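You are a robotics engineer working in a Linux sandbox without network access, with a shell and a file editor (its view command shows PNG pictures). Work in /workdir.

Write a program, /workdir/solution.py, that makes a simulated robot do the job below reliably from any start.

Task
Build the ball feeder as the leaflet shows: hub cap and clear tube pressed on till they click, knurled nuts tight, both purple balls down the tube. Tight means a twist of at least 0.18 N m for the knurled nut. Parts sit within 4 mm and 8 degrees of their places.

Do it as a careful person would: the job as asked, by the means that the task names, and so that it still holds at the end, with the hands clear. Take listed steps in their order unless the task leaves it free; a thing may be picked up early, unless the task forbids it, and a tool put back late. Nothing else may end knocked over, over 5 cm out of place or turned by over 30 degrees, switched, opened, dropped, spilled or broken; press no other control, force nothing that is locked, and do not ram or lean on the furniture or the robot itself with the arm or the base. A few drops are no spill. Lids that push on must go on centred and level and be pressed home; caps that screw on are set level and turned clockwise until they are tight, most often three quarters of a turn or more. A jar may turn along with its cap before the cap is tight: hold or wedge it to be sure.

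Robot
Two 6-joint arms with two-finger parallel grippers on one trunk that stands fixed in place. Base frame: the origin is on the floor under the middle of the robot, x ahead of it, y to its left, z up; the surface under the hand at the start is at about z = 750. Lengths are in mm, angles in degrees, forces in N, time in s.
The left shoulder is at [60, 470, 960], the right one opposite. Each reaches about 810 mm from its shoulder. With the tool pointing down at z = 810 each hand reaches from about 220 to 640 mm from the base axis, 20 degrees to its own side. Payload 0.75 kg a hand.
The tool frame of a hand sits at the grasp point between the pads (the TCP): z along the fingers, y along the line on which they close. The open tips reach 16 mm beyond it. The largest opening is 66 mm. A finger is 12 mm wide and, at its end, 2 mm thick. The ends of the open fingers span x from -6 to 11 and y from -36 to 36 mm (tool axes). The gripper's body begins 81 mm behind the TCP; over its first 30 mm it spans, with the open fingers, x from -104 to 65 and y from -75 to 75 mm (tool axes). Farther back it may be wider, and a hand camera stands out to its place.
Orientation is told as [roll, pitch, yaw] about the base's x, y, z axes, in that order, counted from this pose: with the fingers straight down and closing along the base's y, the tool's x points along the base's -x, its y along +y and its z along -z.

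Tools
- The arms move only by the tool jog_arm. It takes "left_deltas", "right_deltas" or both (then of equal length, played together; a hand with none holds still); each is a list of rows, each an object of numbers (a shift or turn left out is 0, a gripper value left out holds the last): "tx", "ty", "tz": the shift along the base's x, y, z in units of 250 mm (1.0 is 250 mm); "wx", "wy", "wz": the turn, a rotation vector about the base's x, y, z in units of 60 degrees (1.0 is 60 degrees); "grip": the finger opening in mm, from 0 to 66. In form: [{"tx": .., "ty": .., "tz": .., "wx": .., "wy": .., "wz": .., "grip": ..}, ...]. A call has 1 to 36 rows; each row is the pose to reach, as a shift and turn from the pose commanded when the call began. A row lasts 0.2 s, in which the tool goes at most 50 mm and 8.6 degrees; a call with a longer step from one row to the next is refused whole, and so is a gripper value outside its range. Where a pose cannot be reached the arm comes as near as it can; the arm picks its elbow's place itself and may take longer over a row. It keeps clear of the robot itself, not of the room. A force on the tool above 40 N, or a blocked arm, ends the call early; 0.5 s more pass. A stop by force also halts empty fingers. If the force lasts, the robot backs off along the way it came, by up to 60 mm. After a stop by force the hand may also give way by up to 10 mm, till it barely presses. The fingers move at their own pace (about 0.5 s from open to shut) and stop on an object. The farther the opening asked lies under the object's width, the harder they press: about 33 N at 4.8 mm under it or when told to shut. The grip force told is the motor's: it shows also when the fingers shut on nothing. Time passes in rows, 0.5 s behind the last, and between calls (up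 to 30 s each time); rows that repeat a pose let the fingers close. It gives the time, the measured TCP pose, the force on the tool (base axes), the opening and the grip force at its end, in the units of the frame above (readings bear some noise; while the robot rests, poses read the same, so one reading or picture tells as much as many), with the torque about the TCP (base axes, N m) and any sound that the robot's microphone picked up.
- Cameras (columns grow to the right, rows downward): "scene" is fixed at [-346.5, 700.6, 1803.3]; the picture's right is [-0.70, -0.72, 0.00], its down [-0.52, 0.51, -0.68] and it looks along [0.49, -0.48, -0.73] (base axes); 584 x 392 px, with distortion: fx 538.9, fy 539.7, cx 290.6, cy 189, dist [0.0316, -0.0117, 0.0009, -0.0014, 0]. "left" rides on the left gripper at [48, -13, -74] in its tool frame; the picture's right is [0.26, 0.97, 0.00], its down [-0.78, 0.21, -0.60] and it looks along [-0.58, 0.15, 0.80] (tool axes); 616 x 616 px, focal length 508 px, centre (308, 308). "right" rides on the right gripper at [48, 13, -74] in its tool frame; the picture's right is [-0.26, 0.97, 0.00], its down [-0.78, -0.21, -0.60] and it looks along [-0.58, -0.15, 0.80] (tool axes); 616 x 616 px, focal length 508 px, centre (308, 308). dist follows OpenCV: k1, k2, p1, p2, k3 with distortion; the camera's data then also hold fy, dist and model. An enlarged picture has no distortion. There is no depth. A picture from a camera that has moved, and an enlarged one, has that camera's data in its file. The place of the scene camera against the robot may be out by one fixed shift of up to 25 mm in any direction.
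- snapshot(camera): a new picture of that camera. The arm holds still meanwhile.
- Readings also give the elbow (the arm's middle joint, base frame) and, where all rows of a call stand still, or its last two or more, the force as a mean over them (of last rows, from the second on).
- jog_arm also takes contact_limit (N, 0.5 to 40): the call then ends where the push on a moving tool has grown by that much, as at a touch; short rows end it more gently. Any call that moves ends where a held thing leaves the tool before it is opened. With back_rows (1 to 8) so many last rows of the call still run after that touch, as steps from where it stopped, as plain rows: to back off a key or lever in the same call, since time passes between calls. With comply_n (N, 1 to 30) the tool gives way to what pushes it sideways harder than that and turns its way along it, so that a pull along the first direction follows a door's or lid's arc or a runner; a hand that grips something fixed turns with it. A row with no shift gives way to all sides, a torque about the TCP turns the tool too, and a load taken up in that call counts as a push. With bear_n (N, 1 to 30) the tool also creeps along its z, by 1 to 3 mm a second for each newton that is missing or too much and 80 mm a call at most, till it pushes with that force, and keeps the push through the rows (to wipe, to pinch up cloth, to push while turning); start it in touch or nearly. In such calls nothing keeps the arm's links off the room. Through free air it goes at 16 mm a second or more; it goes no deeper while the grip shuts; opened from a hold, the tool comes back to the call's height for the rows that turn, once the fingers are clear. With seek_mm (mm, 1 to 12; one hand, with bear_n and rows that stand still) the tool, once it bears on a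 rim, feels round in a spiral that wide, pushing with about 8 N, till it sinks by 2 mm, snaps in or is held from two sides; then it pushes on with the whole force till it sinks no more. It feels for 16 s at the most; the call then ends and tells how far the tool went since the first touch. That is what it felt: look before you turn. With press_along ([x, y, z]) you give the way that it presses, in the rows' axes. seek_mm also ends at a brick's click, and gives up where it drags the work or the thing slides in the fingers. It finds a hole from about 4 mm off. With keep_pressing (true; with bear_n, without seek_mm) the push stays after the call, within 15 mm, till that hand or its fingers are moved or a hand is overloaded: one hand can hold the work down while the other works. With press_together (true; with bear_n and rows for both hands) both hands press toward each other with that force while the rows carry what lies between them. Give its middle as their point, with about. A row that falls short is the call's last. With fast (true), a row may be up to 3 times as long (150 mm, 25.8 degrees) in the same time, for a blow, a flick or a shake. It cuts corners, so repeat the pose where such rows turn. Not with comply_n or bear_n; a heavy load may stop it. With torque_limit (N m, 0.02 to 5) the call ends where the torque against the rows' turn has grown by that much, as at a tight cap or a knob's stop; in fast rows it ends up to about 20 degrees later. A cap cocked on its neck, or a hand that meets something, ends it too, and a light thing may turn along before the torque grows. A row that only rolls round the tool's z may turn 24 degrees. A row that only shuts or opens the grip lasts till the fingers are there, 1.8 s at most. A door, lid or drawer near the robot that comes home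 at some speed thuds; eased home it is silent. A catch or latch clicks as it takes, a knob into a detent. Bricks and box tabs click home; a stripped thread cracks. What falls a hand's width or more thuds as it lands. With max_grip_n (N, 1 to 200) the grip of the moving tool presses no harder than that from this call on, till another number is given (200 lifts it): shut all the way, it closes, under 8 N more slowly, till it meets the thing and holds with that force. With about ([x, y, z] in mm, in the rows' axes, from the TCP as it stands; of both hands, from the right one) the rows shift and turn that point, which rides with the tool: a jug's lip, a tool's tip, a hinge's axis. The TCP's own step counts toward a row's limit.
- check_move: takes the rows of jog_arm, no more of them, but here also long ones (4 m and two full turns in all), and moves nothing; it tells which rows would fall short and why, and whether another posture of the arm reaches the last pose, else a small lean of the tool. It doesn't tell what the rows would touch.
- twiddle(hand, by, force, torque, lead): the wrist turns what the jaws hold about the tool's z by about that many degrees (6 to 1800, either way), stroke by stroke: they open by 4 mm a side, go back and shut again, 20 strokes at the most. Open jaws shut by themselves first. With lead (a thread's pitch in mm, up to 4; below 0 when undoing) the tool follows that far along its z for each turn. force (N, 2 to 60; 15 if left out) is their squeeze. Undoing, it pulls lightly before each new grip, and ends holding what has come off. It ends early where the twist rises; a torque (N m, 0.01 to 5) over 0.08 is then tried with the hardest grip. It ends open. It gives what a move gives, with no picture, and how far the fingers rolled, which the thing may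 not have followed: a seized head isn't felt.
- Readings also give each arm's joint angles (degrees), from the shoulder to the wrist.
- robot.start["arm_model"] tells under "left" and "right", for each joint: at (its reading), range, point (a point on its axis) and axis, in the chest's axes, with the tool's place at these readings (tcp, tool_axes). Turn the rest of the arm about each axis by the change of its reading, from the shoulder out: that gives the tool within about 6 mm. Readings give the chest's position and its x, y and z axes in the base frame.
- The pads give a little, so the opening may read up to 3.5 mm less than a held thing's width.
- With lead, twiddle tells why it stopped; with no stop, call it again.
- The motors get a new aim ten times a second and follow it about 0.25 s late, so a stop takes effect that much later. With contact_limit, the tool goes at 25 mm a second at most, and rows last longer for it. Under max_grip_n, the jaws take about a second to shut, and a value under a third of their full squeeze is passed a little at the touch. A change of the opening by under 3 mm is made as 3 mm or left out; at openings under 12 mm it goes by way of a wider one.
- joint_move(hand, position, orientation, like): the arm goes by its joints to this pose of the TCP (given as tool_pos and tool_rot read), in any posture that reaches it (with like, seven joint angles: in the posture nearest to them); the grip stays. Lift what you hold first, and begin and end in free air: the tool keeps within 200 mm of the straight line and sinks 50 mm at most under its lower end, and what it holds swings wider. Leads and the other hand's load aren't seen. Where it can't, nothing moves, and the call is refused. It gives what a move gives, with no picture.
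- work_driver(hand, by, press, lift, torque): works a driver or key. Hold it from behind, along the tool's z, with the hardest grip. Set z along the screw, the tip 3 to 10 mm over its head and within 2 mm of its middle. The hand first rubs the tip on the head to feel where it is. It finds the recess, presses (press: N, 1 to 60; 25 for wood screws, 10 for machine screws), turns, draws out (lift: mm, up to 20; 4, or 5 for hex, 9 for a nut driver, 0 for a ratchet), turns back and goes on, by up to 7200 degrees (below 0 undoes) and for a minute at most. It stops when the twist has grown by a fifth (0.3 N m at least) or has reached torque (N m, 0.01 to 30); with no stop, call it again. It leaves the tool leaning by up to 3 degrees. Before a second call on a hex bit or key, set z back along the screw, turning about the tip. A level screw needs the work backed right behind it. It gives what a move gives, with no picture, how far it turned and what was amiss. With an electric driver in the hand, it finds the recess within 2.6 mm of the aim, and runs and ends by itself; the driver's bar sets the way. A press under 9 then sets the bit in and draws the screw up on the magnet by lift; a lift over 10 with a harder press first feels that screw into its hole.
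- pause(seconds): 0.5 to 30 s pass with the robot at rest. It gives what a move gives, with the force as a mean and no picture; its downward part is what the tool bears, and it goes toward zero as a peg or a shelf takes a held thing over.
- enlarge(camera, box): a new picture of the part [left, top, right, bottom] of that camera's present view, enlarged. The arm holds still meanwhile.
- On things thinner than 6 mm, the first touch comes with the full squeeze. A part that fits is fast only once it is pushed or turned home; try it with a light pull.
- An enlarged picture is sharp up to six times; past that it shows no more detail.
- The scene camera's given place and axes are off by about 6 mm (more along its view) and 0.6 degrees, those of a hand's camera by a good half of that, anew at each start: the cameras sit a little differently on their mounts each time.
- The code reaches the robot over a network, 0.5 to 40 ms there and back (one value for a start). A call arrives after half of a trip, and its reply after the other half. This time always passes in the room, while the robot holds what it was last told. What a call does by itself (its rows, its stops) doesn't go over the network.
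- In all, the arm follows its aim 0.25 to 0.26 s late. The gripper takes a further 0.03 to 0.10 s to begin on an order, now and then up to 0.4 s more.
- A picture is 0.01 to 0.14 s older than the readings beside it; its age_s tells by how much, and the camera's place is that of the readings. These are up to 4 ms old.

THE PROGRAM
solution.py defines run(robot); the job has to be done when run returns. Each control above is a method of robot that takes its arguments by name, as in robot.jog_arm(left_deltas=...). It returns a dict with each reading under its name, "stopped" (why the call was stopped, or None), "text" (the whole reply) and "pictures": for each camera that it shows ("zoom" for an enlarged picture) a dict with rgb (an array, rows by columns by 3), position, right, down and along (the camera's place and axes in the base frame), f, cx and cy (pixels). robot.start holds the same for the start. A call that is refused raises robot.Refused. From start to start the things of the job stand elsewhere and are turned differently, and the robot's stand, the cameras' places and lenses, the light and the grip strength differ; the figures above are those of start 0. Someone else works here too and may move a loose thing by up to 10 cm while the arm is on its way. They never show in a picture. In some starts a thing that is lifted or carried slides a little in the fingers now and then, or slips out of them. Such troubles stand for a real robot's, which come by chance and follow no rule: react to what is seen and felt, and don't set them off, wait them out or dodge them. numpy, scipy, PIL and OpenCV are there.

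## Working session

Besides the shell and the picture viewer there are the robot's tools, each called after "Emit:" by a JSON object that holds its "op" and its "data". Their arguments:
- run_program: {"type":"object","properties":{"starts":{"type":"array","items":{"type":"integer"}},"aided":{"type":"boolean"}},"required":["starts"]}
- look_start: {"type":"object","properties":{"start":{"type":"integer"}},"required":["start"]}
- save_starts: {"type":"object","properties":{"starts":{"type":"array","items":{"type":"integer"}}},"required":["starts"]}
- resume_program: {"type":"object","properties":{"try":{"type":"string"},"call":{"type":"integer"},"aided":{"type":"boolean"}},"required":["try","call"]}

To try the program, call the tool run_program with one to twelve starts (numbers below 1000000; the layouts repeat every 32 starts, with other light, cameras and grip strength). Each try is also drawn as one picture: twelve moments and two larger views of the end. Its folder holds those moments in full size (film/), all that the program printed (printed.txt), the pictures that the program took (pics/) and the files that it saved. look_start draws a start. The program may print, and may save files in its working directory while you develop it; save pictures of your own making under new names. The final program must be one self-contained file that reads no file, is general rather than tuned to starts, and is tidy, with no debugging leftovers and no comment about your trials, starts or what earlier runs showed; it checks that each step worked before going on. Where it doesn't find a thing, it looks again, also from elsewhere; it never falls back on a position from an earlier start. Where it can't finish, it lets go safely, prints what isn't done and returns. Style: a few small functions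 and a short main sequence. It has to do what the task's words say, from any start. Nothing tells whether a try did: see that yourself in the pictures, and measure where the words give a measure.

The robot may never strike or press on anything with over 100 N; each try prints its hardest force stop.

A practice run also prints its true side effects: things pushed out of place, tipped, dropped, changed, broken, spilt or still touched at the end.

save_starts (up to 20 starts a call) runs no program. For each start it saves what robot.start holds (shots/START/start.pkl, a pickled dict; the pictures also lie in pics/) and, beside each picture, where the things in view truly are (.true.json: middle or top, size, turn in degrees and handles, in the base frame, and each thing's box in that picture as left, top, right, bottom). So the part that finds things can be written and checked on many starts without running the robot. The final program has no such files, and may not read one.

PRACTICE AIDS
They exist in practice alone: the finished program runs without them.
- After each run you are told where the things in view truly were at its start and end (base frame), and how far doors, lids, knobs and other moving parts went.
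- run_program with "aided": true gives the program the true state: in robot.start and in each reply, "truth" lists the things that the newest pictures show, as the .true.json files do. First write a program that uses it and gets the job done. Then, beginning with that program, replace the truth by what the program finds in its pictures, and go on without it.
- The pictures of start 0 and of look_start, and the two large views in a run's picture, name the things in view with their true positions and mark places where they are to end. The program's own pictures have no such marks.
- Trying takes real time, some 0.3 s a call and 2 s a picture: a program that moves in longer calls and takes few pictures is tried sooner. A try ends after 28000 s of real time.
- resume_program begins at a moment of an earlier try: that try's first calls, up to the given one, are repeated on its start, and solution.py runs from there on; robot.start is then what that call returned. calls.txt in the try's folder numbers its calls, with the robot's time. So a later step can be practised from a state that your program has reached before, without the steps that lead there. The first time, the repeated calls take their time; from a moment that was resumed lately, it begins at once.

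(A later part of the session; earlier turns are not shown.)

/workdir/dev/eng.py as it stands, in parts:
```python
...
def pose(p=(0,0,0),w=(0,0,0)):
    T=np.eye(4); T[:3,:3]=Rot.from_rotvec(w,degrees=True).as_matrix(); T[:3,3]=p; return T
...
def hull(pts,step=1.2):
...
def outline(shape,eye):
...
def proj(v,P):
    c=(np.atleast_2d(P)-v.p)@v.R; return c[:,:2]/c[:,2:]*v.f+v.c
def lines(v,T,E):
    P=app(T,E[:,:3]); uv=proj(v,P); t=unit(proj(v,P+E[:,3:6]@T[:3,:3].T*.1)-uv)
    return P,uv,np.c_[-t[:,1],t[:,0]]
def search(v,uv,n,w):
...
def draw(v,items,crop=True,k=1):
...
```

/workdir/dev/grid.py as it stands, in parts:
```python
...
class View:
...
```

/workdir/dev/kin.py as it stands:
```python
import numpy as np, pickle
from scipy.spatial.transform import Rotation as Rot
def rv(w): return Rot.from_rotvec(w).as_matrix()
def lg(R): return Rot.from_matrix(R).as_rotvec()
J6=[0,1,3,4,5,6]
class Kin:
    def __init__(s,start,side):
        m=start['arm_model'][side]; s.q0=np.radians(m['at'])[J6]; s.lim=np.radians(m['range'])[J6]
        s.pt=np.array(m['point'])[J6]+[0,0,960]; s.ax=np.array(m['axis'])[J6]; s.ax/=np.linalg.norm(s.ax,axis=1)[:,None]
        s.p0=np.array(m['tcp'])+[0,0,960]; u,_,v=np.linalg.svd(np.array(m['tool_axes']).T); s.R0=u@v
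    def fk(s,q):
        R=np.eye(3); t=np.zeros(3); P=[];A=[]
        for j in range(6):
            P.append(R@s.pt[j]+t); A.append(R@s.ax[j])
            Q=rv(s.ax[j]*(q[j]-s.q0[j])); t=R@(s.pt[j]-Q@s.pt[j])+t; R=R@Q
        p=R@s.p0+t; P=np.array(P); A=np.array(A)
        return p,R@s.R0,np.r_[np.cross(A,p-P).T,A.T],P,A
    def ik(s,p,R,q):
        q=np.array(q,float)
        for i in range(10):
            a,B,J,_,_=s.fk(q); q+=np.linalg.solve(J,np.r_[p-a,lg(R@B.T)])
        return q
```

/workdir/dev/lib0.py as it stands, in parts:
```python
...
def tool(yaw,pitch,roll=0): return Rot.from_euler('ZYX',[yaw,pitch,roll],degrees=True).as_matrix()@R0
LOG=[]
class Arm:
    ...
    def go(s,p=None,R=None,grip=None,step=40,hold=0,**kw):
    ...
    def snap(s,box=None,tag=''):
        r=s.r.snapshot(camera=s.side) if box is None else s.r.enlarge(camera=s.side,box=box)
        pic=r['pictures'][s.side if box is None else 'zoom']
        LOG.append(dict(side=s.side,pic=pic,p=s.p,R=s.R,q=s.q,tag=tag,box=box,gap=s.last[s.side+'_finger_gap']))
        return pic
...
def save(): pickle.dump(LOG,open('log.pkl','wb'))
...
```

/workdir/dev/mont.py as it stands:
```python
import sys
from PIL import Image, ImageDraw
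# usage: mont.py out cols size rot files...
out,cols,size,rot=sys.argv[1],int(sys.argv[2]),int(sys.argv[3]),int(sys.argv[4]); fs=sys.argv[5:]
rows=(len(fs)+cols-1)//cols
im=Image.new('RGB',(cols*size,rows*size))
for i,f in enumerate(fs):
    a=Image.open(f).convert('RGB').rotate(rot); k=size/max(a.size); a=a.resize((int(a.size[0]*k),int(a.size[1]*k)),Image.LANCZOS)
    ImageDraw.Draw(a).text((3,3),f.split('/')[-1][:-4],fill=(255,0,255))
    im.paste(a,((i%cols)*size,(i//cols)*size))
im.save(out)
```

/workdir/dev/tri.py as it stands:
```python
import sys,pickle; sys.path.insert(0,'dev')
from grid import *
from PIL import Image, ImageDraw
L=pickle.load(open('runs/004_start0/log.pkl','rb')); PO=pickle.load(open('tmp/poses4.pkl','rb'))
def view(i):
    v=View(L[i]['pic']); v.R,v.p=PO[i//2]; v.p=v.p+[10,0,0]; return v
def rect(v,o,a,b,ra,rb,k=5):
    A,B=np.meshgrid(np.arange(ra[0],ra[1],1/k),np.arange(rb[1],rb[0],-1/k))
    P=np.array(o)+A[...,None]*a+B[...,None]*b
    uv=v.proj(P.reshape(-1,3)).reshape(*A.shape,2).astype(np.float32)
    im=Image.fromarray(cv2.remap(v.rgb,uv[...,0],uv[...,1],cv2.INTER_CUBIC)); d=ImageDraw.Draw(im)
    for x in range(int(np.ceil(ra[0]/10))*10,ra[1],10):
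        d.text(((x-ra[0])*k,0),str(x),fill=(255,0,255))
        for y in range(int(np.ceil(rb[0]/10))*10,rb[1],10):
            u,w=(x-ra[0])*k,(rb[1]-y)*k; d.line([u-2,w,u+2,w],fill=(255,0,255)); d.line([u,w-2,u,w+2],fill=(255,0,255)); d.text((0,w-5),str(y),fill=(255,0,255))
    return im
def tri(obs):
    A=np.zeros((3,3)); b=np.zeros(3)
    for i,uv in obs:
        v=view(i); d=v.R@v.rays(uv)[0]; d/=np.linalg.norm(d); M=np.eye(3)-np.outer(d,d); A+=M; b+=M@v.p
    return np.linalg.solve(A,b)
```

View /workdir/tmp/a.png

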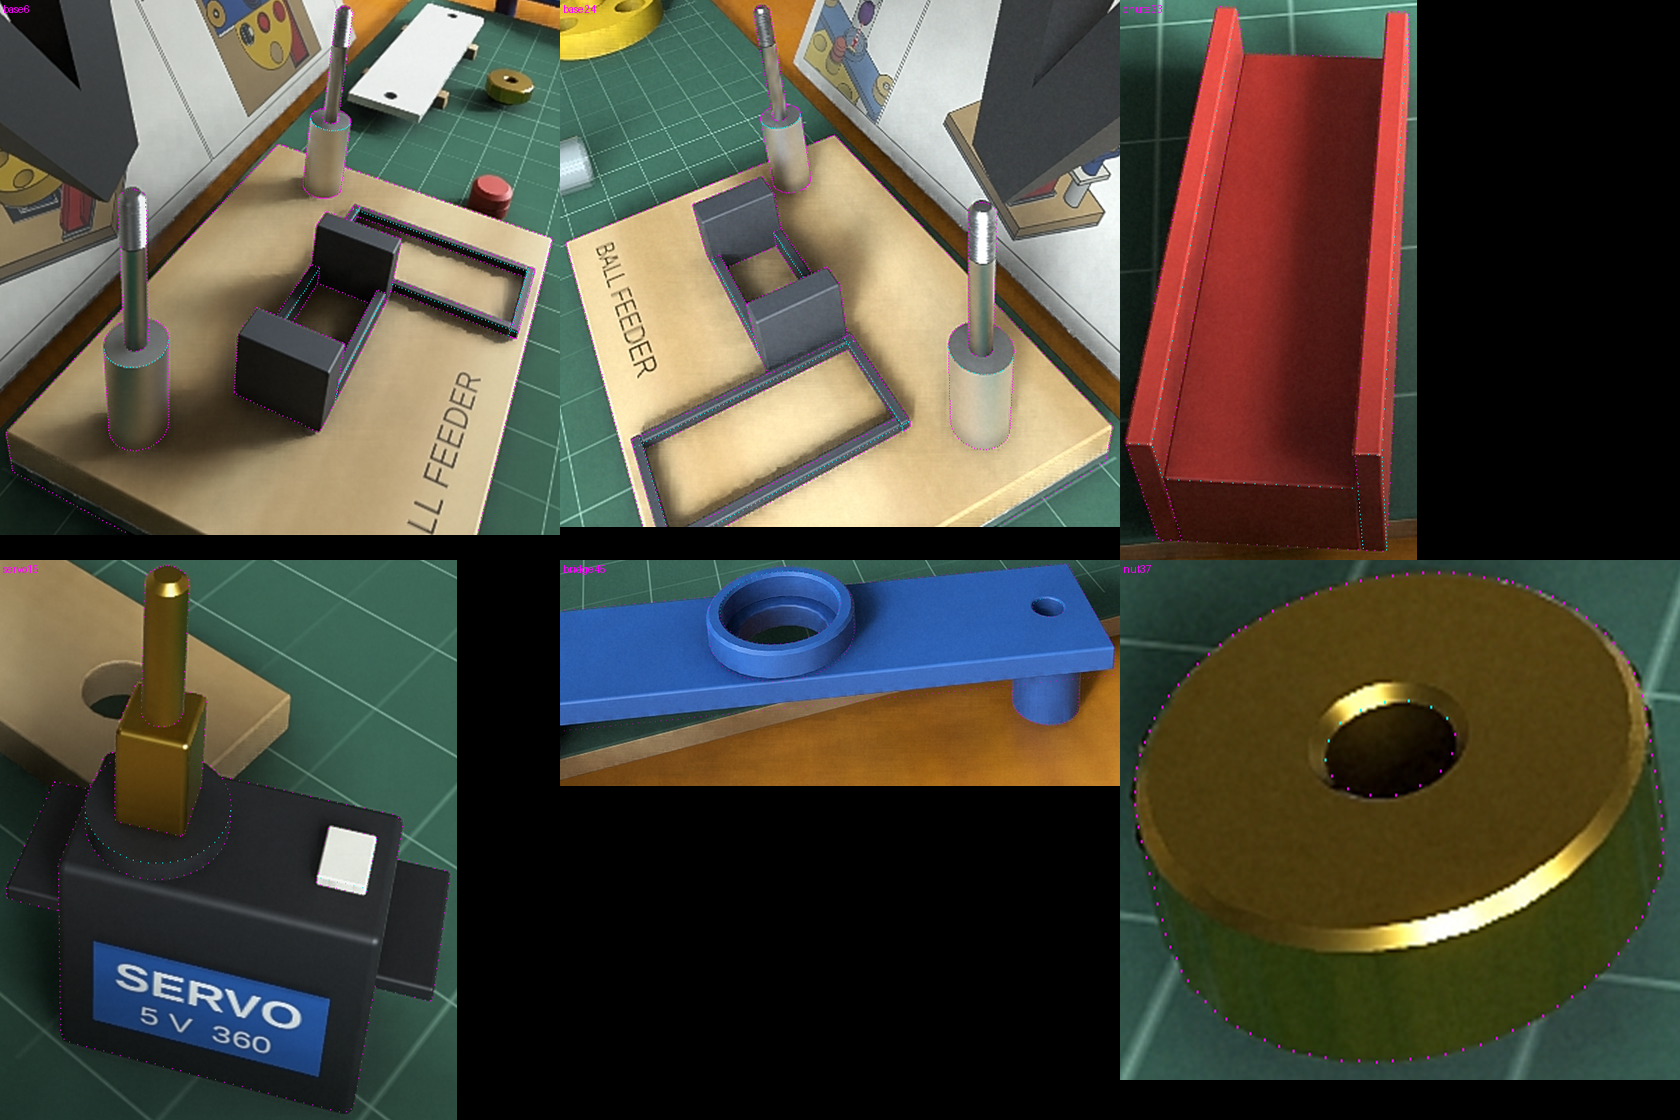

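```bash
cd /workdir
cat dev/lib0.py > solution.py; cat >> solution.py <<'E'
def run(robot):
    L=Arm(robot,'left'); R=Arm(robot,'right')
    R.go([300,-260,1000],tool(90,-45),hold=2)
    L.go([300,60,960],tool(0,0),hold=2)
    L.go([300,60,960],tool(0,0),hold=2)
    def both(tag):
        R.snap(tag=tag); LOG[-1]['other']=(L.p,L.R,L.last['left_finger_gap'])
    both('g')
    L.go([300,60,960],tool(-90,0),hold=2); both('g')
    L.go(grip=20,hold=5); both('g')
    L.go([300,90,960],tool(-50,0),hold=2); both('g')
    R.go([300,-300,1000],tool(0,0),hold=2)
    L.go([300,250,900],tool(-80,20),hold=2)
    R.go([320,-130,880],tool(80,20),hold=2)
    for g in (66,40,20,0):
        for A in (L,R):
            A.go(grip=g,hold=5); A.snap(tag='f')
    save()
E
```

```text
(no output)
```

Emit:
{"op": "run_program", "data": {"starts": [0]}}

```text
start 0: the program ran to its end; ended at 38 s after 29 calls; force stops 0; side effects: none; picture: runs/006_start0/film.png
truly, at the start (base frame, mm): servo middle [247.0, 243.0, 795.0], turned 115.0 degrees; ball chute middle [246.0, 1.0, 771.0], turned 82.0 degrees; shelf plate middle [425.0, -160.0, 767.0], turned -90.0 degrees; pocket wheel middle [386.0, 371.0, 772.0], turned 42.0 degrees; tube bridge middle [340.0, -287.0, 771.0], turned -9.0 degrees; purple ball middle [252.0, 109.0, 766.0], turned -154.0 degrees; purple ball middle [226.0, 319.0, 766.0], turned -16.0 degrees; knurled nut middle [258.0, -81.0, 764.0], turned 32.0 degrees; knurled nut middle [371.0, -153.0, 764.0], turned -88.0 degrees; hub cap middle [358.0, -48.0, 764.0], turned -9.0 degrees; clear tube middle [321.0, 200.0, 770.0], turned 77.0 degrees; feeder base middle [390.0, 60.0, 807.0], turned -90.0 degrees; green work board middle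 [340.0, 60.0, 757.0], turned -90.0 degrees; ball feeder leaflet middle [572.0, 30.0, 883.0], turned -90.0 degrees; craft stick middle [495.0, -350.0, 751.0], turned -78.0 degrees; green ball middle [539.0, -437.0, 769.0], turned 90.0 degrees
truly, at the end (base frame, mm): servo middle [247.0, 243.0, 795.0], turned 115.0 degrees; ball chute middle [246.0, 1.0, 771.0], turned 82.0 degrees; shelf plate middle [425.0, -160.0, 767.0], turned -90.0 degrees; pocket wheel middle [386.0, 371.0, 772.0], turned 42.0 degrees; tube bridge middle [340.0, -287.0, 771.0], turned -9.0 degrees; purple ball middle [252.0, 109.0, 766.0], turned -154.0 degrees; purple ball middle [226.0, 319.0, 766.0], turned -16.0 degrees; knurled nut middle [258.0, -81.0, 764.0], turned 32.0 degrees; knurled nut middle [371.0, -153.0, 764.0], turned -88.0 degrees; hub cap middle [358.0, -48.0, 764.0], turned -9.0 degrees; clear tube middle [321.0, 200.0, 770.0], turned 77.0 degrees; green work board middle [340.0, 60.0, 757.0], turned -90.0 degrees; feeder base middle [390.0, 60.0, 807.0], turned -90.0 degrees; ball feeder leaflet middle [572.0, 30.0, 883.0], turned -90.0 degrees; carrying handle middle [627.0, 392.0, 793.0], turned to 0.0 degrees (shut 0.0, open 90.0); space key middle [625.0, 454.0, 854.0], slid to -0.0 (shut 0.0, open 2.0)
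truly, parts that move: carrying handle turns from 0 (shut) to 90 (open) degrees: 0 at the start, 0 to 0 on the way, 0 at the end; space key slides from 0 (shut) to 2 (open) mm: -0 at the start, -0 to -0 on the way, -0 at the end
```

```bash
cd /workdir; python3 - <<'E'
import pickle
from PIL import Image
L=pickle.load(open('runs/006_start0/log.pkl','rb'))
for i,e in enumerate(L): Image.fromarray(e['pic']['rgb']).save(f'tmp/v/g{i}.png'); print(i,e['side'],e['gap'],e.get('other',[0])[0])
E
python3 dev/mont.py tmp/a.png 3 560 180 tmp/v/g{0,1,3,6,8,10}.png
```

```text
0 right 66.0 [300.2  60.8 959.6]
1 right 66.0 [299.4  57.2 959.2]
2 right 66.0 [299.6  57.  959.2]
3 right 66.0 [300.4  88.6 952.5]
4 left 65.6 0
5 right 66.0 0
6 left 39.6 0
7 right 40.0 0
8 left 19.6 0
9 right 20.0 0
10 left 0.0 0
11 right 0.0 0
```

View /workdir/tmp/a.png

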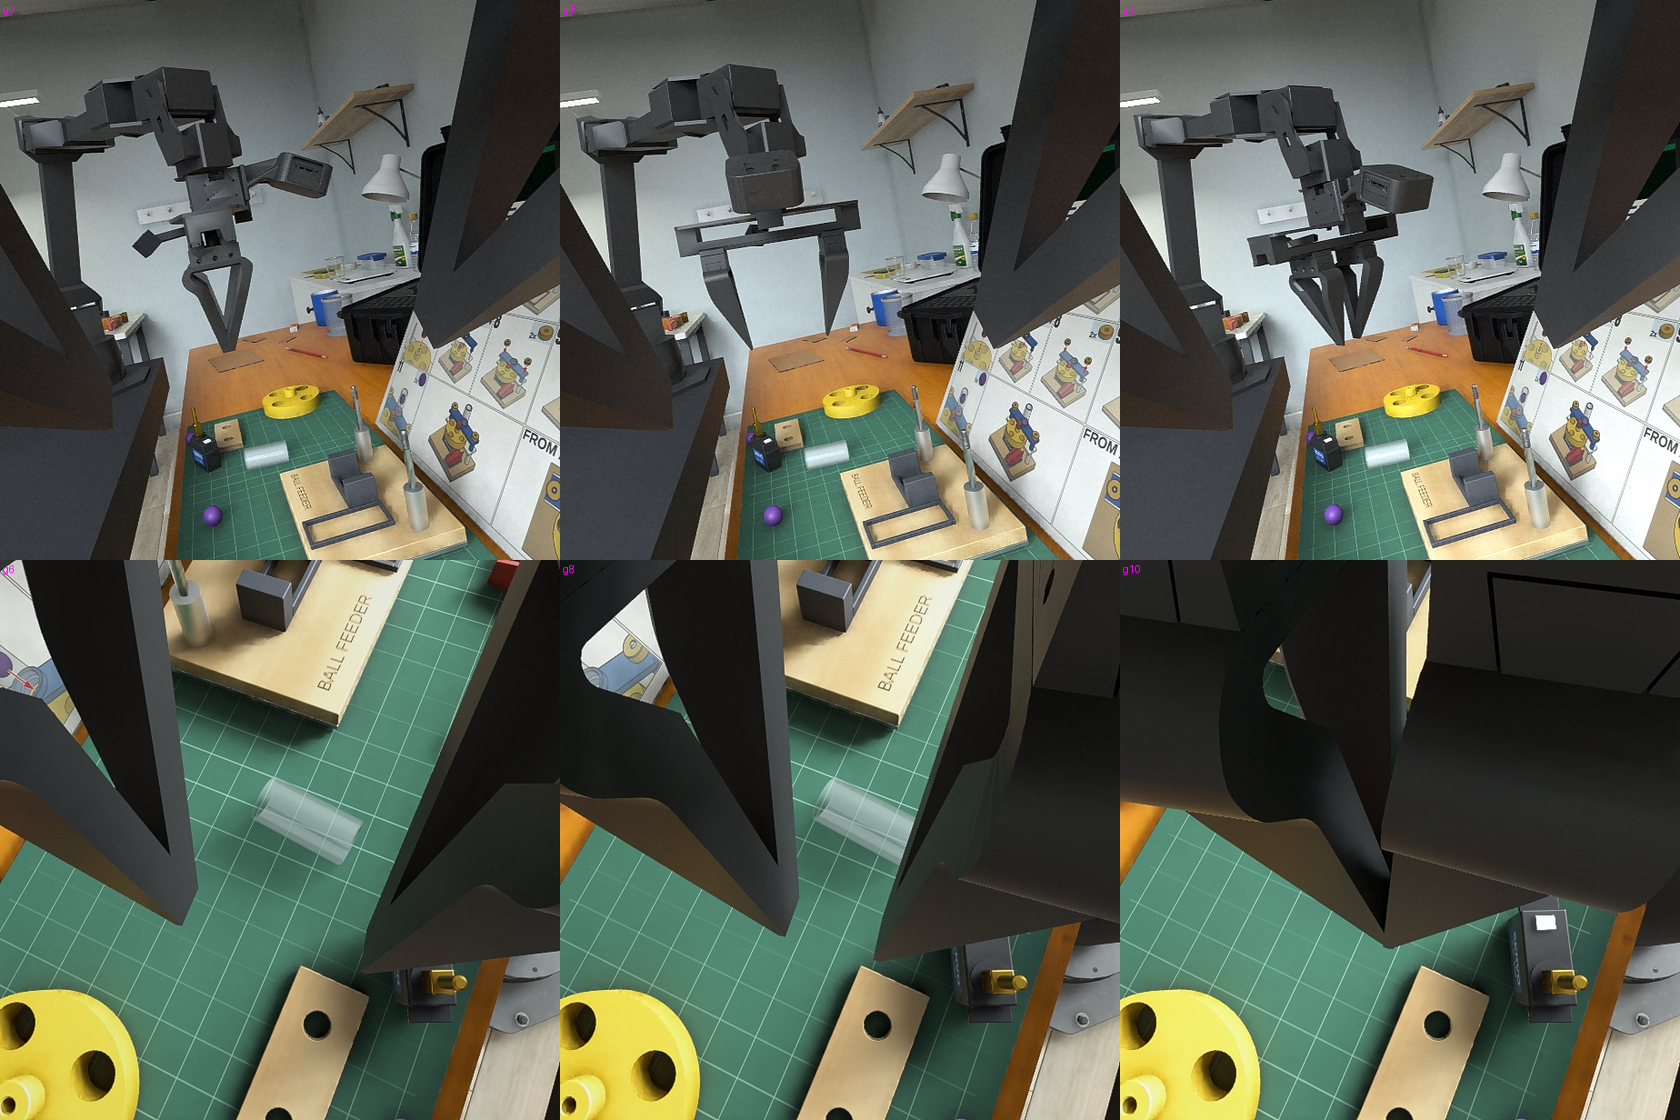

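```bash
cd /workdir; cat > dev/fing.py <<'E'
import sys; sys.path.insert(0,'dev')
from kin import *; from tri import rect,View,Image
from eng import *
np.set_printoptions(precision=1,suppress=True,linewidth=200)
st=pickle.load(open('shots/0/start.pkl','rb')); K={h:Kin(st,h) for h in('left','right')}
X=dict(left=np.array([0.18,-0.08,0.08,-0.65,1.76,-0.51,-1.75,0.16,-2.,-0.04,-0.18,-0.11,1.38,-0.84,0.03]),right=np.array([-1.04,-0.65,0.47,3.77,0.2,-2.42,-3.51,-1.99,3.66,-0.17,0.06,0.02,-1.63,-3.12,-0.69]))
CM=dict(left=np.array([48.6,-12.75,-74.5]),right=np.array([48.6,12.75,-74.5]))
RM=dict(left=np.array([[0.2573,0.9663,0],[-0.7755,0.2063,-0.5967],[-0.5766,0.1537,0.8025]]).T,right=np.array([[-0.2560,0.9667,0],[-0.7758,-0.2054,-0.5966],[-0.5768,-0.1528,0.8025]]).T)
G=pickle.load(open('runs/006_start0/log.pkl','rb'))
def true(h,p,R,q):
    k=K[h]; p,R,*_=k.fk(k.ik(p,R,q)+np.radians(X[h][:6])); return p+X[h][12:],R
def own(i):
    e=G[i]; h=e['side']; v=View(e['pic']); v.p=CM[h]+X[h][6:9]; v.R=RM[h]@rv(np.radians(X[h][9:12])); return v
if __name__=='__main__':
    im=Image.new('RGB',(1560,900))
    for n,(i,a) in enumerate(((0,[1,0,0]),(1,[0,1,0]))):
        e=G[i]; p,R=true('right',e['p'],e['R'],np.radians(e['q'])[J6]); v=own(i); v.p=p+R@v.p; v.R=R@v.R
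        p,R=true('left',e['other'][0],e['other'][1],np.radians([60,20,80,0,80,60-90*i])); v.p=R.T@(v.p-p); v.R=R.T@v.R; print(v.p)
        im.paste(rect(v,[0,0,0],np.array(a),np.array([0,0,-1]),(-120,100) if i==0 else (-85,85),(-25,200),4),(880*n,0))
    im.save('tmp/a.png')
E
python3 dev/fing.py
```

```text
[   4.3 -406.4  -79.1]
[-402.8   -6.9  -79. ]
```

View /workdir/tmp/a.png

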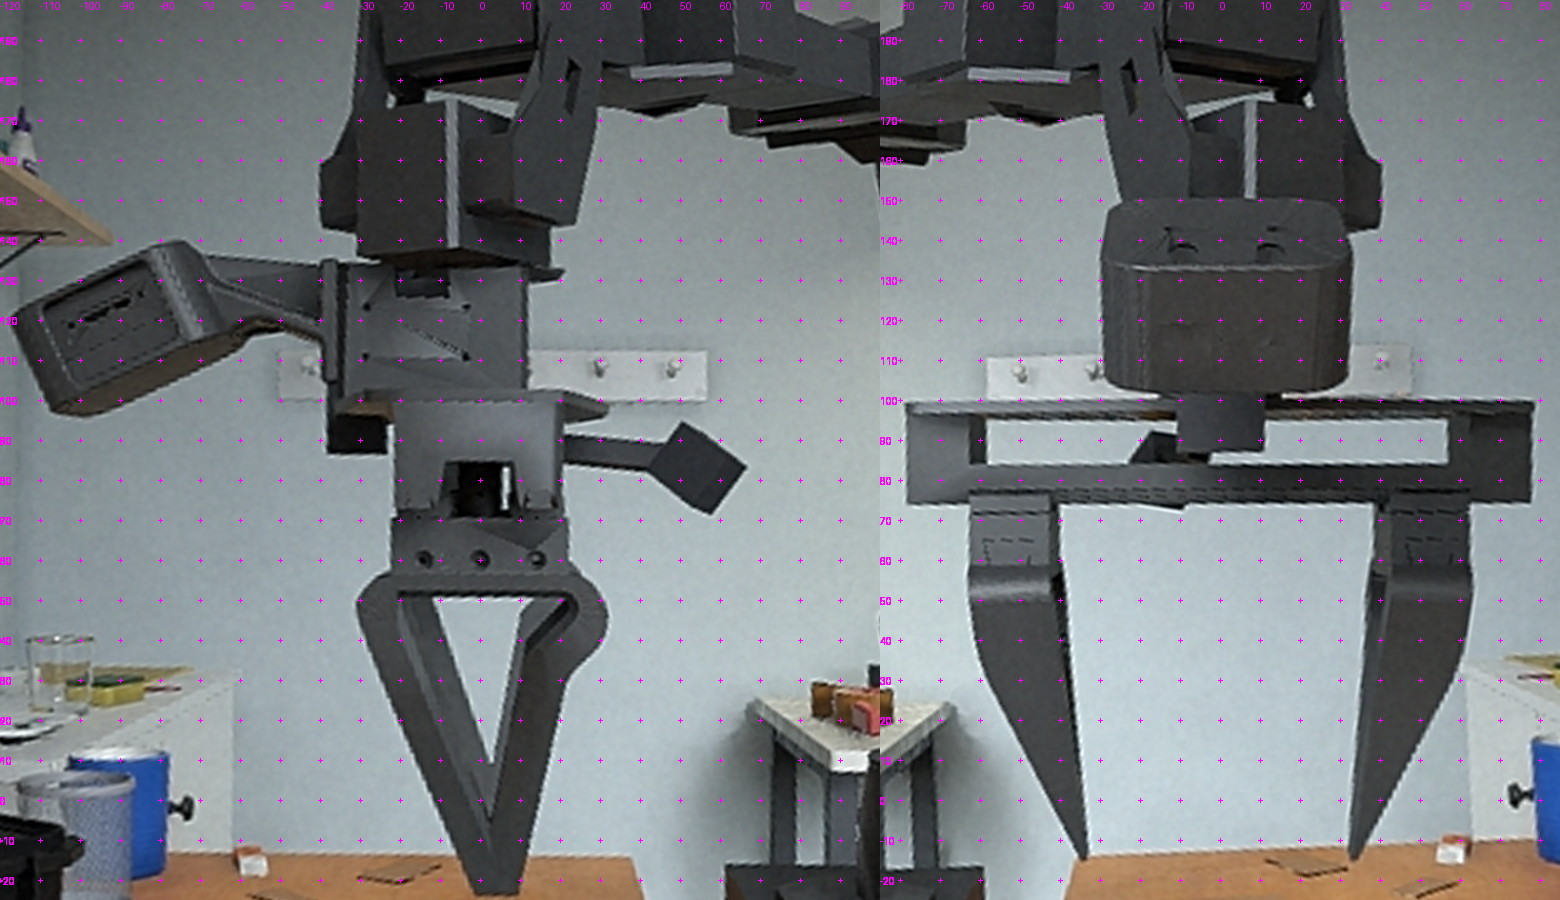

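```bash
cd /workdir; cat > dev/fing2.py <<'E'
import sys; sys.path.insert(0,'dev')
from fing import *
from scipy.spatial import cKDTree
np.set_printoptions(precision=2,suppress=True,linewidth=200)
class D(dict): __getattr__=dict.get
def finger(d,gap):
    o=[]
    for s in(-1,1):
        V=[(d.a0,d.y0,d.zt),(d.a1,d.y0,d.zt),(d.a0,d.y0+d.t0,d.zt),(d.a1,d.y0+d.t0,d.zt),(d.b0,d.y1,-28),(d.b1,d.y1,-28),(d.c0,d.t1,-28),(d.c1,d.t1,-28)]
        o.append(hull([(x,s*(gap/2+y),z) for x,y,z in V],.8))
    return o
d=D(a0=-1,a1=8,y0=0,t0=2,zt=15.5,b0=-20,b1=19,y1=2.5,c0=-20,c1=19,t1=23); d0=D(d); keys=list(d)
V={i:own(i) for i in range(4,10)}; off={'left':np.zeros(6),'right':np.zeros(6)}
for w in (16,12,8,8,6,4,3,2,2):
    H=0;b=0;es=[]
    for i,v in V.items():
        h=G[i]['side']; gap=G[i]['gap']; sh=finger(d,gap); T=pose(off[h][:3],off[h][3:])
        feat=lambda E:np.c_[E[:,:3],(E[:,6:9]+E[:,9:12])*8]
        E=outline(sh,app(inv(T),v.p)); E=E[(E[:,12]>0)&(E[:,2]>-22)]; P,uv,n=lines(v,T,E); ok=(uv>5).all(1)&(uv<610).all(1); E,P,uv,n=E[ok],P[ok],uv[ok],n[ok]
        e,g=search(v,uv,n,w); J=[]
        for k in keys:
            a=finger(D(d,**{k:d[k]+.05}),gap); Q=E[:,:3].copy()
            for j in range(2):
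                m=E[:,13]==j
                if m.any(): F=a[j]['E'][cKDTree(feat(a[j]['E'])).query(feat(E[m]))[1]]; dd=F[:,:3]-Q[m]; dd-=F[:,3:6]*(dd*F[:,3:6]).sum(1)[:,None]; dd[np.linalg.norm(dd,axis=1)>.12]=0; Q[m]+=dd
            J.append(((proj(v,app(T,Q))-uv)*n).sum(1)/.05)
        for hh in off:
            for k in range(6):
                x=np.eye(6)[k]*.01*(hh==h); J.append(((proj(v,app(T@pose(x[:3],x[3:]),E[:,:3]))-uv)*n).sum(1)/.01)
        J=np.array(J).T; wt=np.clip(g/.4,0,1)**2/(1+(e/(w/3))**2)**2
        H=H+(J*wt[:,None]).T@J; b=b+(J*wt[:,None]).T@e; es.append(np.median(np.abs(e)))
    nk=len(keys); pw=np.r_[np.ones(nk)*.3,[3,3,3,300,300,300]*2]; cur=np.r_[[d[k]-d0[k] for k in keys],off['left'],off['right']]
    x=np.linalg.solve(H+np.diag(pw),b-pw*cur)
    for k,dx in zip(keys,x): d[k]+=dx
    off['left']+=x[nk:nk+6]; off['right']+=x[nk+6:]
print({k:round(float(x),2) for k,x in d.items()},off,np.array(es))
for i,v in V.items():
    o=off[G[i]['side']]; Image.fromarray(draw(v,[(finger(d,G[i]['gap']),pose(o[:3],o[3:]))],crop=False)).save(f'tmp/v/f{i}.png')
E
python3 dev/fing2.py;  python3 dev/mont.py tmp/a.png 3 616 180 tmp/v/f{4,7,9}.png
```

```text
{'a0': -1.65, 'a1': 8.33, 'y0': -0.07, 't0': 1.86, 'zt': 16.09, 'b0': -17.2, 'b1': 19.0, 'y1': 4.25, 'c0': -20.0, 'c1': 17.08, 't1': 21.31} {'left': array([ 0.05, -0.13,  0.28, -0.01,  0.  ,  0.05]), 'right': array([ 0.01,  0.58, -0.42, -0.12, -0.01,  0.02])} [0.1  0.14 0.08 0.09 0.13 0.1 ]
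```

View /workdir/tmp/a.png

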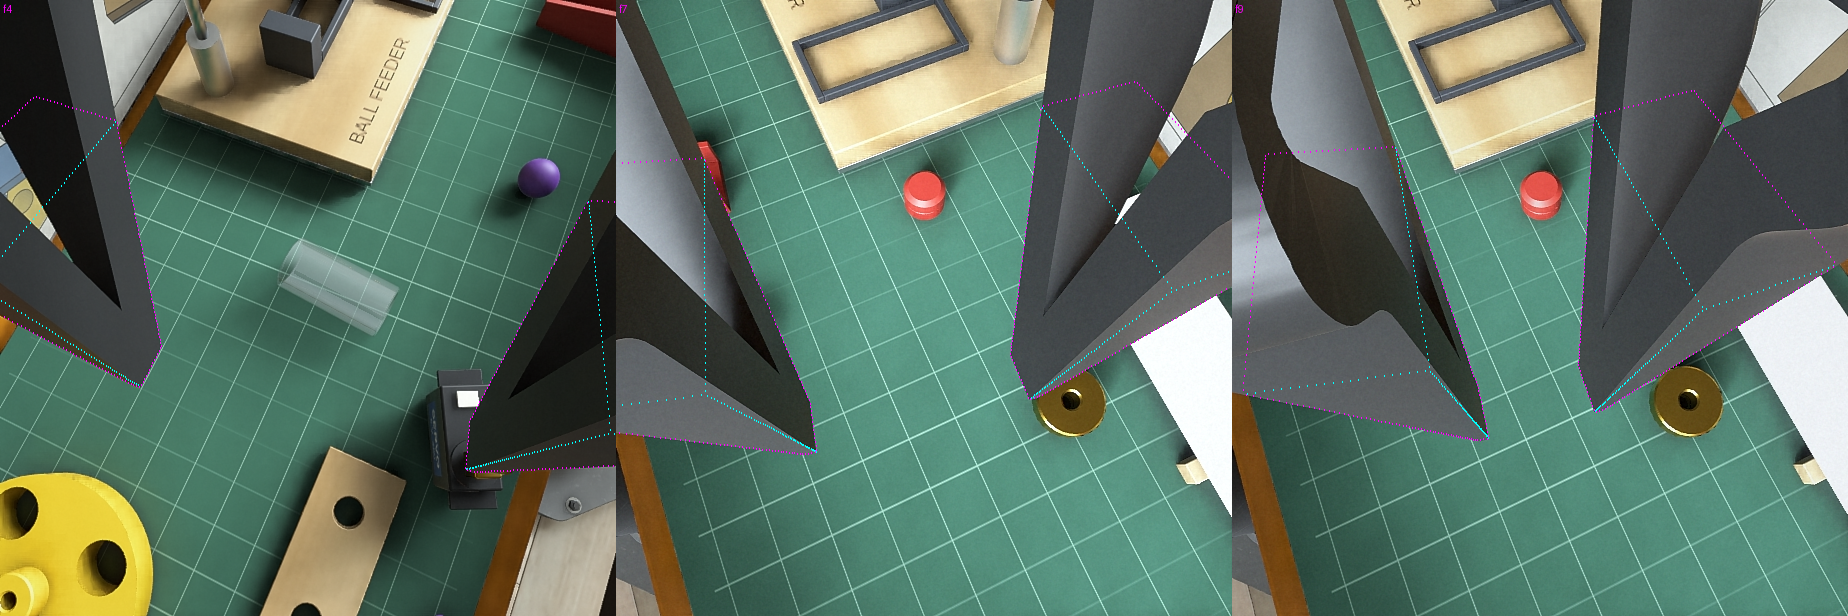

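```bash
cd /workdir
cat > dev/id.py <<'E'
import numpy as np, pickle
from scipy.spatial.transform import Rotation as Rot
def pose(p=(0,0,0),w=(0,0,0)):
    T=np.eye(4); T[:3,:3]=Rot.from_rotvec(w,degrees=True).as_matrix(); T[:3,3]=p; return T
AX=np.array([[0,0,1],[0,1,0],[0,1,0],[0,0,1],[0,1,0],[0,0,1.]]); OFF=np.array([[60,470,960],[0,0,0],[59.55,0,300],[0,0,300],[0,0,0],[0,0,0.]])
def fk(a):
    T=np.eye(4); P=[];A=[]
    for j in range(6):
        T=T@pose(OFF[j],AX[j]*a[j]); P.append(T[:3,3]); A.append(T[:3,:3]@AX[j])
    T=T@pose((0,0,200)); A=np.array(A)
    return T,np.r_[np.cross(A,T[:3,3]-np.array(P)).T*np.pi/180,A.T]
def meas(r):
    a=np.delete(r['left_joint angles'],2)*[-1,1,1,-1,1,-1]; T,J=fk(a)
    R=Rot.from_euler('xyz',r['left_tool_rot'],degrees=True).as_matrix()@np.diag([-1,1,-1])
    e=np.r_[r['left_tool_pos']-T[:3,3],Rot.from_matrix(R@T[:3,:3].T).as_rotvec(degrees=True)]
    w=np.array([.3]*3+[.7]*3); a=a+np.linalg.lstsq(np.r_[J*w[:,None],np.eye(6)],np.r_[e*w,np.zeros(6)],rcond=None)[0]
    tau=J.T@np.r_[np.array(r['left_contact_force'])*180/np.pi/1000,r['left_ft_torque']]
    return a,tau,e
def run(robot):
    cmd=meas(robot.start)[0]; out=[]
    def go(path,tag,**kw):
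        nonlocal cmd
        T0=fk(cmd)[0]; rows=[]
        for a in path:
            T=fk(a)[0]; rows.append(dict(zip(('tx','ty','tz','wx','wy','wz'),np.r_[(T[:3,3]-T0[:3,3])/250,Rot.from_matrix(T[:3,:3]@T0[:3,:3].T).as_rotvec(degrees=True)/60].tolist())))
        r=robot.jog_arm(left_deltas=rows,**kw); cmd=np.array(path[-1]); out.append((tag,cmd,*meas(r),r['time_s']))
    def far(b,n): go([cmd+(b-cmd)*(1-np.cos(np.pi*i/n))/2 for i in range(1,n+1)],'far')
    for b in (np.array([-50,45,55,20,55,-20.]),np.array([-50,0,115,-20,50,20.])):
        far(b,14)
        for k in range(2): go([cmd],'rest')
        for s,n in((1,10),(-1,10)):
            for k in range(n): go([cmd+s*np.array([.08,.25,.25,.1,.12,.1])],'step')
        for s in (1,-1):
            for n in (1,3,8):
                go([cmd+s*np.array([1,-2,-2,1,2,1])*1.5*i/n for i in range(1,n+1)],f'mv{n}'); go([cmd],'rest')
    pickle.dump(out,open('id.pkl','wb'))
E
cp dev/id.py solution.py
```

```text
(no output)
```

Emit:
{"op": "run_program", "data": {"starts": [0,5,9]}}

```text
start 0: the program crashed; ended at 20 s after 24 calls; force stops 0; side effects: none; picture: runs/007_start0/film.png
truly, at the start (base frame, mm): servo middle [247.0, 243.0, 795.0], turned 115.0 degrees; ball chute middle [246.0, 1.0, 771.0], turned 82.0 degrees; shelf plate middle [425.0, -160.0, 767.0], turned -90.0 degrees; pocket wheel middle [386.0, 371.0, 772.0], turned 42.0 degrees; tube bridge middle [340.0, -287.0, 771.0], turned -9.0 degrees; purple ball middle [252.0, 109.0, 766.0], turned -154.0 degrees; purple ball middle [226.0, 319.0, 766.0], turned -16.0 degrees; knurled nut middle [258.0, -81.0, 764.0], turned 32.0 degrees; knurled nut middle [371.0, -153.0, 764.0], turned -88.0 degrees; hub cap middle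 [358.0, -48.0, 764.0], turned -9.0 degrees; clear tube middle [321.0, 200.0, 770.0], turned 77.0 degrees; feeder base middle [390.0, 60.0, 807.0], turned -90.0 degrees; green work board middle [340.0, 60.0, 757.0], turned -90.0 degrees; ball feeder leaflet middle [572.0, 30.0, 883.0], turned -90.0 degrees; craft stick middle [495.0, -350.0, 751.0], turned -78.0 degrees; green ball middle [539.0, -437.0, 769.0], turned 90.0 degrees
truly, at the end (base frame, mm): servo middle [247.0, 243.0, 795.0], turned 115.0 degrees; ball chute middle [246.0, 1.0, 771.0], turned 82.0 degrees; shelf plate middle [425.0, -160.0, 767.0], turned -90.0 degrees; pocket wheel middle [386.0, 371.0, 772.0], turned 42.0 degrees; tube bridge middle [340.0, -287.0, 771.0], turned -9.0 degrees; purple ball middle [252.0, 109.0, 766.0], turned -154.0 degrees; knurled nut middle [258.0, -81.0, 764.0], turned 32.0 degrees; knurled nut middle [371.0, -153.0, 764.0], turned -88.0 degrees; hub cap middle [358.0, -48.0, 764.0], turned -9.0 degrees; clear tube middle [321.0, 200.0, 770.0], turned 77.0 degrees; ball feeder leaflet middle [572.0, 30.0, 883.0], turned -90.0 degrees; feeder base middle [390.0, 60.0, 807.0], turned -90.0 degrees; green work board middle [340.0, 60.0, 757.0], turned -90.0 degrees; cardboard ball run middle [807.0, -69.0, 855.0], turned -90.0 degrees; right arrow key middle [696.0, 352.0, 854.0], slid to -0.0 (shut 0.0, open 2.0); down arrow key middle [685.0, 369.0, 854.0], slid to -0.0 (shut 0.0, open 2.0)
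truly, parts that move: right arrow key slides from 0 (shut) to 2 (open) mm: -0 at the start, -0 to -0 on the way, -0 at the end; down arrow key slides from 0 (shut) to 2 (open) mm: -0 at the start, -0 to -0 on the way, -0 at the end
Traceback (most recent call last):
  File "solution.py", line 35, in run
    go([cmd+s*np.array([1,-2,-2,1,2,1])*1.5*i/n for i in range(1,n+1)],f'mv{n}'); go([cmd],'rest')
    ~~^^^^^^^^^^^^^^^^^^^^^^^^^^^^^^^^^^^^^^^^^^^^^^^^^^^^^^^^^^^^^^^^^^^^^^^^^^
  File "solution.py", line 26, in go
    r=robot.jog_arm(left_deltas=rows,**kw); cmd=np.array(path[-1]); out.append((tag,cmd,*meas(r),r['time_s']))
Refused: row 1 steps farther than a row can; nothing moved

start 5: the program crashed; ended at 19 s after 24 calls; force stops 0; side effects: none; picture: runs/007_start5/film.png
truly, at the start (base frame, mm): servo middle [384.0, 1.0, 795.0], turned -55.0 degrees; ball chute middle [385.0, -153.0, 771.0], turned -21.0 degrees; shelf plate middle [525.0, -210.0, 767.0], turned -90.0 degrees; pocket wheel middle [516.0, 313.0, 772.0], turned -152.0 degrees; tube bridge middle [452.0, -210.0, 774.0], turned -90.0 degrees; purple ball middle [332.0, 179.0, 766.0], turned 142.0 degrees; purple ball middle [500.0, 168.0, 766.0], turned 109.0 degrees; knurled nut middle [327.0, -242.0, 764.0], turned -13.0 degrees; knurled nut middle [434.0, -328.0, 764.0], turned 5.0 degrees; hub cap middle [321.0, -8.0, 764.0], turned -38.0 degrees; clear tube middle [352.0, -299.0, 770.0], turned -5.0 degrees; green work board middle [440.0, 10.0, 757.0], turned -90.0 degrees; feeder base middle [490.0, 10.0, 807.0], turned -90.0 degrees; ball feeder leaflet middle [672.0, -20.0, 883.0], turned -90.0 degrees; craft stick middle [595.0, -400.0, 751.0],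 turned -78.0 degrees
truly, at the end (base frame, mm): servo middle [384.0, 1.0, 795.0], turned -55.0 degrees; ball chute middle [385.0, -153.0, 771.0], turned -21.0 degrees; shelf plate middle [525.0, -210.0, 767.0], turned -90.0 degrees; pocket wheel middle [516.0, 313.0, 772.0], turned -152.0 degrees; tube bridge middle [452.0, -210.0, 774.0], turned -90.0 degrees; purple ball middle [332.0, 179.0, 766.0], turned 142.0 degrees; purple ball middle [500.0, 168.0, 766.0], turned 109.0 degrees; knurled nut middle [327.0, -242.0, 764.0], turned -13.0 degrees; knurled nut middle [434.0, -328.0, 764.0], turned 5.0 degrees; hub cap middle [321.0, -8.0, 764.0], turned -37.0 degrees; clear tube middle [355.0, -299.0, 770.0], turned -5.0 degrees; feeder base middle [490.0, 10.0, 807.0], turned -90.0 degrees; green work board middle [440.0, 10.0, 757.0], turned -90.0 degrees; ball feeder leaflet middle [672.0, -20.0, 883.0], turned -90.0 degrees; carrying handle middle [727.0, 342.0, 793.0], turned to 0.0 degrees (shut 0.0, open 90.0); craft stick middle [595.0, -400.0, 751.0], turned -78.0 degrees
truly, parts that move: carrying handle turns from 0 (shut) to 90 (open) degrees: 0 at the start, 0 to 0 on the way, 0 at the end; right arrow key slides from 0 (shut) to 2 (open) mm: -0 at the start, -0 to -0 on the way, -0 at the end
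Traceback (most recent call last):
  File "solution.py", line 35, in run
    go([cmd+s*np.array([1,-2,-2,1,2,1])*1.5*i/n for i in range(1,n+1)],f'mv{n}'); go([cmd],'rest')
    ~~^^^^^^^^^^^^^^^^^^^^^^^^^^^^^^^^^^^^^^^^^^^^^^^^^^^^^^^^^^^^^^^^^^^^^^^^^^
  File "solution.py", line 26, in go
    r=robot.jog_arm(left_deltas=rows,**kw); cmd=np.array(path[-1]); out.append((tag,cmd,*meas(r),r['time_s']))
Refused: row 1 steps farther than a row can; nothing moved

start 9: the program crashed; ended at 20 s after 24 calls; force stops 0; side effects: none; picture: runs/007_start9/film.png
truly, at the start (base frame, mm): servo middle [425.0, 238.0, 795.0], turned -105.0 degrees; ball chute middle [347.0, 194.0, 771.0], turned -163.0 degrees; shelf plate middle [425.0, -160.0, 767.0], turned -90.0 degrees; pocket wheel middle [350.0, 415.0, 770.0], turned 14.0 degrees; tube bridge middle [343.0, -173.0, 774.0], turned -101.0 degrees; purple ball middle [293.0, 150.0, 766.0], turned 43.0 degrees; purple ball middle [294.0, 87.0, 766.0], turned 90.0 degrees; knurled nut middle [229.0, -73.0, 764.0], turned -84.0 degrees; knurled nut middle [276.0, -98.0, 764.0], turned -89.0 degrees; hub cap middle [256.0, 145.0, 764.0], turned 104.0 degrees; clear tube middle [276.0, 254.0, 770.0], turned 51.0 degrees; feeder base middle [390.0, 60.0, 807.0], turned -90.0 degrees; green work board middle [340.0, 60.0, 757.0], turned -90.0 degrees; ball feeder leaflet middle [572.0, 30.0, 883.0], turned -90.0 degrees; craft stick middle [495.0, -350.0, 751.0], turned -78.0 degrees
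truly, at the end (base frame, mm): servo middle [425.0, 238.0, 795.0], turned -105.0 degrees; ball chute middle [347.0, 194.0, 771.0], turned -163.0 degrees; shelf plate middle [425.0, -160.0, 767.0], turned -90.0 degrees; pocket wheel middle [350.0, 415.0, 770.0], turned 14.0 degrees; tube bridge middle [343.0, -173.0, 774.0], turned -101.0 degrees; purple ball middle [293.0, 150.0, 766.0], turned 43.0 degrees; purple ball middle [294.0, 87.0, 766.0], turned 90.0 degrees; knurled nut middle [229.0, -73.0, 764.0], turned -84.0 degrees; knurled nut middle [276.0, -98.0, 764.0], turned -89.0 degrees; hub cap middle [256.0, 145.0, 764.0], turned 104.0 degrees; clear tube middle [276.0, 254.0, 770.0], turned 51.0 degrees; ball feeder leaflet middle [572.0, 30.0, 883.0], turned -90.0 degrees; feeder base middle [390.0, 60.0, 807.0], turned -90.0 degrees; green work board middle [340.0, 60.0, 757.0], turned -90.0 degrees; cardboard ball run middle [807.0, -69.0, 855.0], turned -90.0 degrees; right arrow key middle [696.0, 352.0, 854.0], slid to -0.0 (shut 0.0, open 2.0)
truly, parts that move: right arrow key slides from 0 (shut) to 2 (open) mm: -0 at the start, -0 to -0 on the way, -0 at the end
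Traceback (most recent call last):
  File "solution.py", line 35, in run
    go([cmd+s*np.array([1,-2,-2,1,2,1])*1.5*i/n for i in range(1,n+1)],f'mv{n}'); go([cmd],'rest')
    ~~^^^^^^^^^^^^^^^^^^^^^^^^^^^^^^^^^^^^^^^^^^^^^^^^^^^^^^^^^^^^^^^^^^^^^^^^^^
  File "solution.py", line 26, in go
    r=robot.jog_arm(left_deltas=rows,**kw); cmd=np.array(path[-1]); out.append((tag,cmd,*meas(r),r['time_s']))
Refused: row 1 steps farther than a row can; nothing moved
```

```bash
cd /workdir; python3 - <<'E'
import pickle,numpy as np
np.set_printoptions(precision=2,suppress=True,linewidth=200,floatmode='fixed',sign=' ')
for s in (0,5,9):
    O=pickle.load(open(f'runs/007_start{s}/id.pkl','rb'))
    lag=np.array([o[1]-o[2] for o in O]); tau=np.array([o[3] for o in O])
    for sl in (slice(0,35),slice(35,70)):
        f=[np.polyfit(lag[sl,j],tau[sl,j],1,full=True) for j in range(6)]
        print(s,'k',np.array([x[0][0] for x in f]),'lag0',np.array([-x[0][1]/x[0][0] for x in f]),'res',np.array([np.sqrt(x[1][0]/35)/abs(x[0][0]) for x in f]),'hi',lag[sl][9:13].mean(0),'lo',lag[sl][19:23].mean(0))
    if s==0:
        print('fk err',np.std([o[4] for o in O],0),np.mean([o[4] for o in O],0))
        for i in range(0,35): print(O[i][0].ljust(5),'mv',O[i][2]-O[max(i-1,0)][2],'lag',lag[i],round(O[i][5],1))
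E
```

```text
Traceback (most recent call last):
  File "<stdin>", line 4, in <module>
FileNotFoundError: [Errno 2] No such file or directory: 'runs/007_start0/id.pkl'
```

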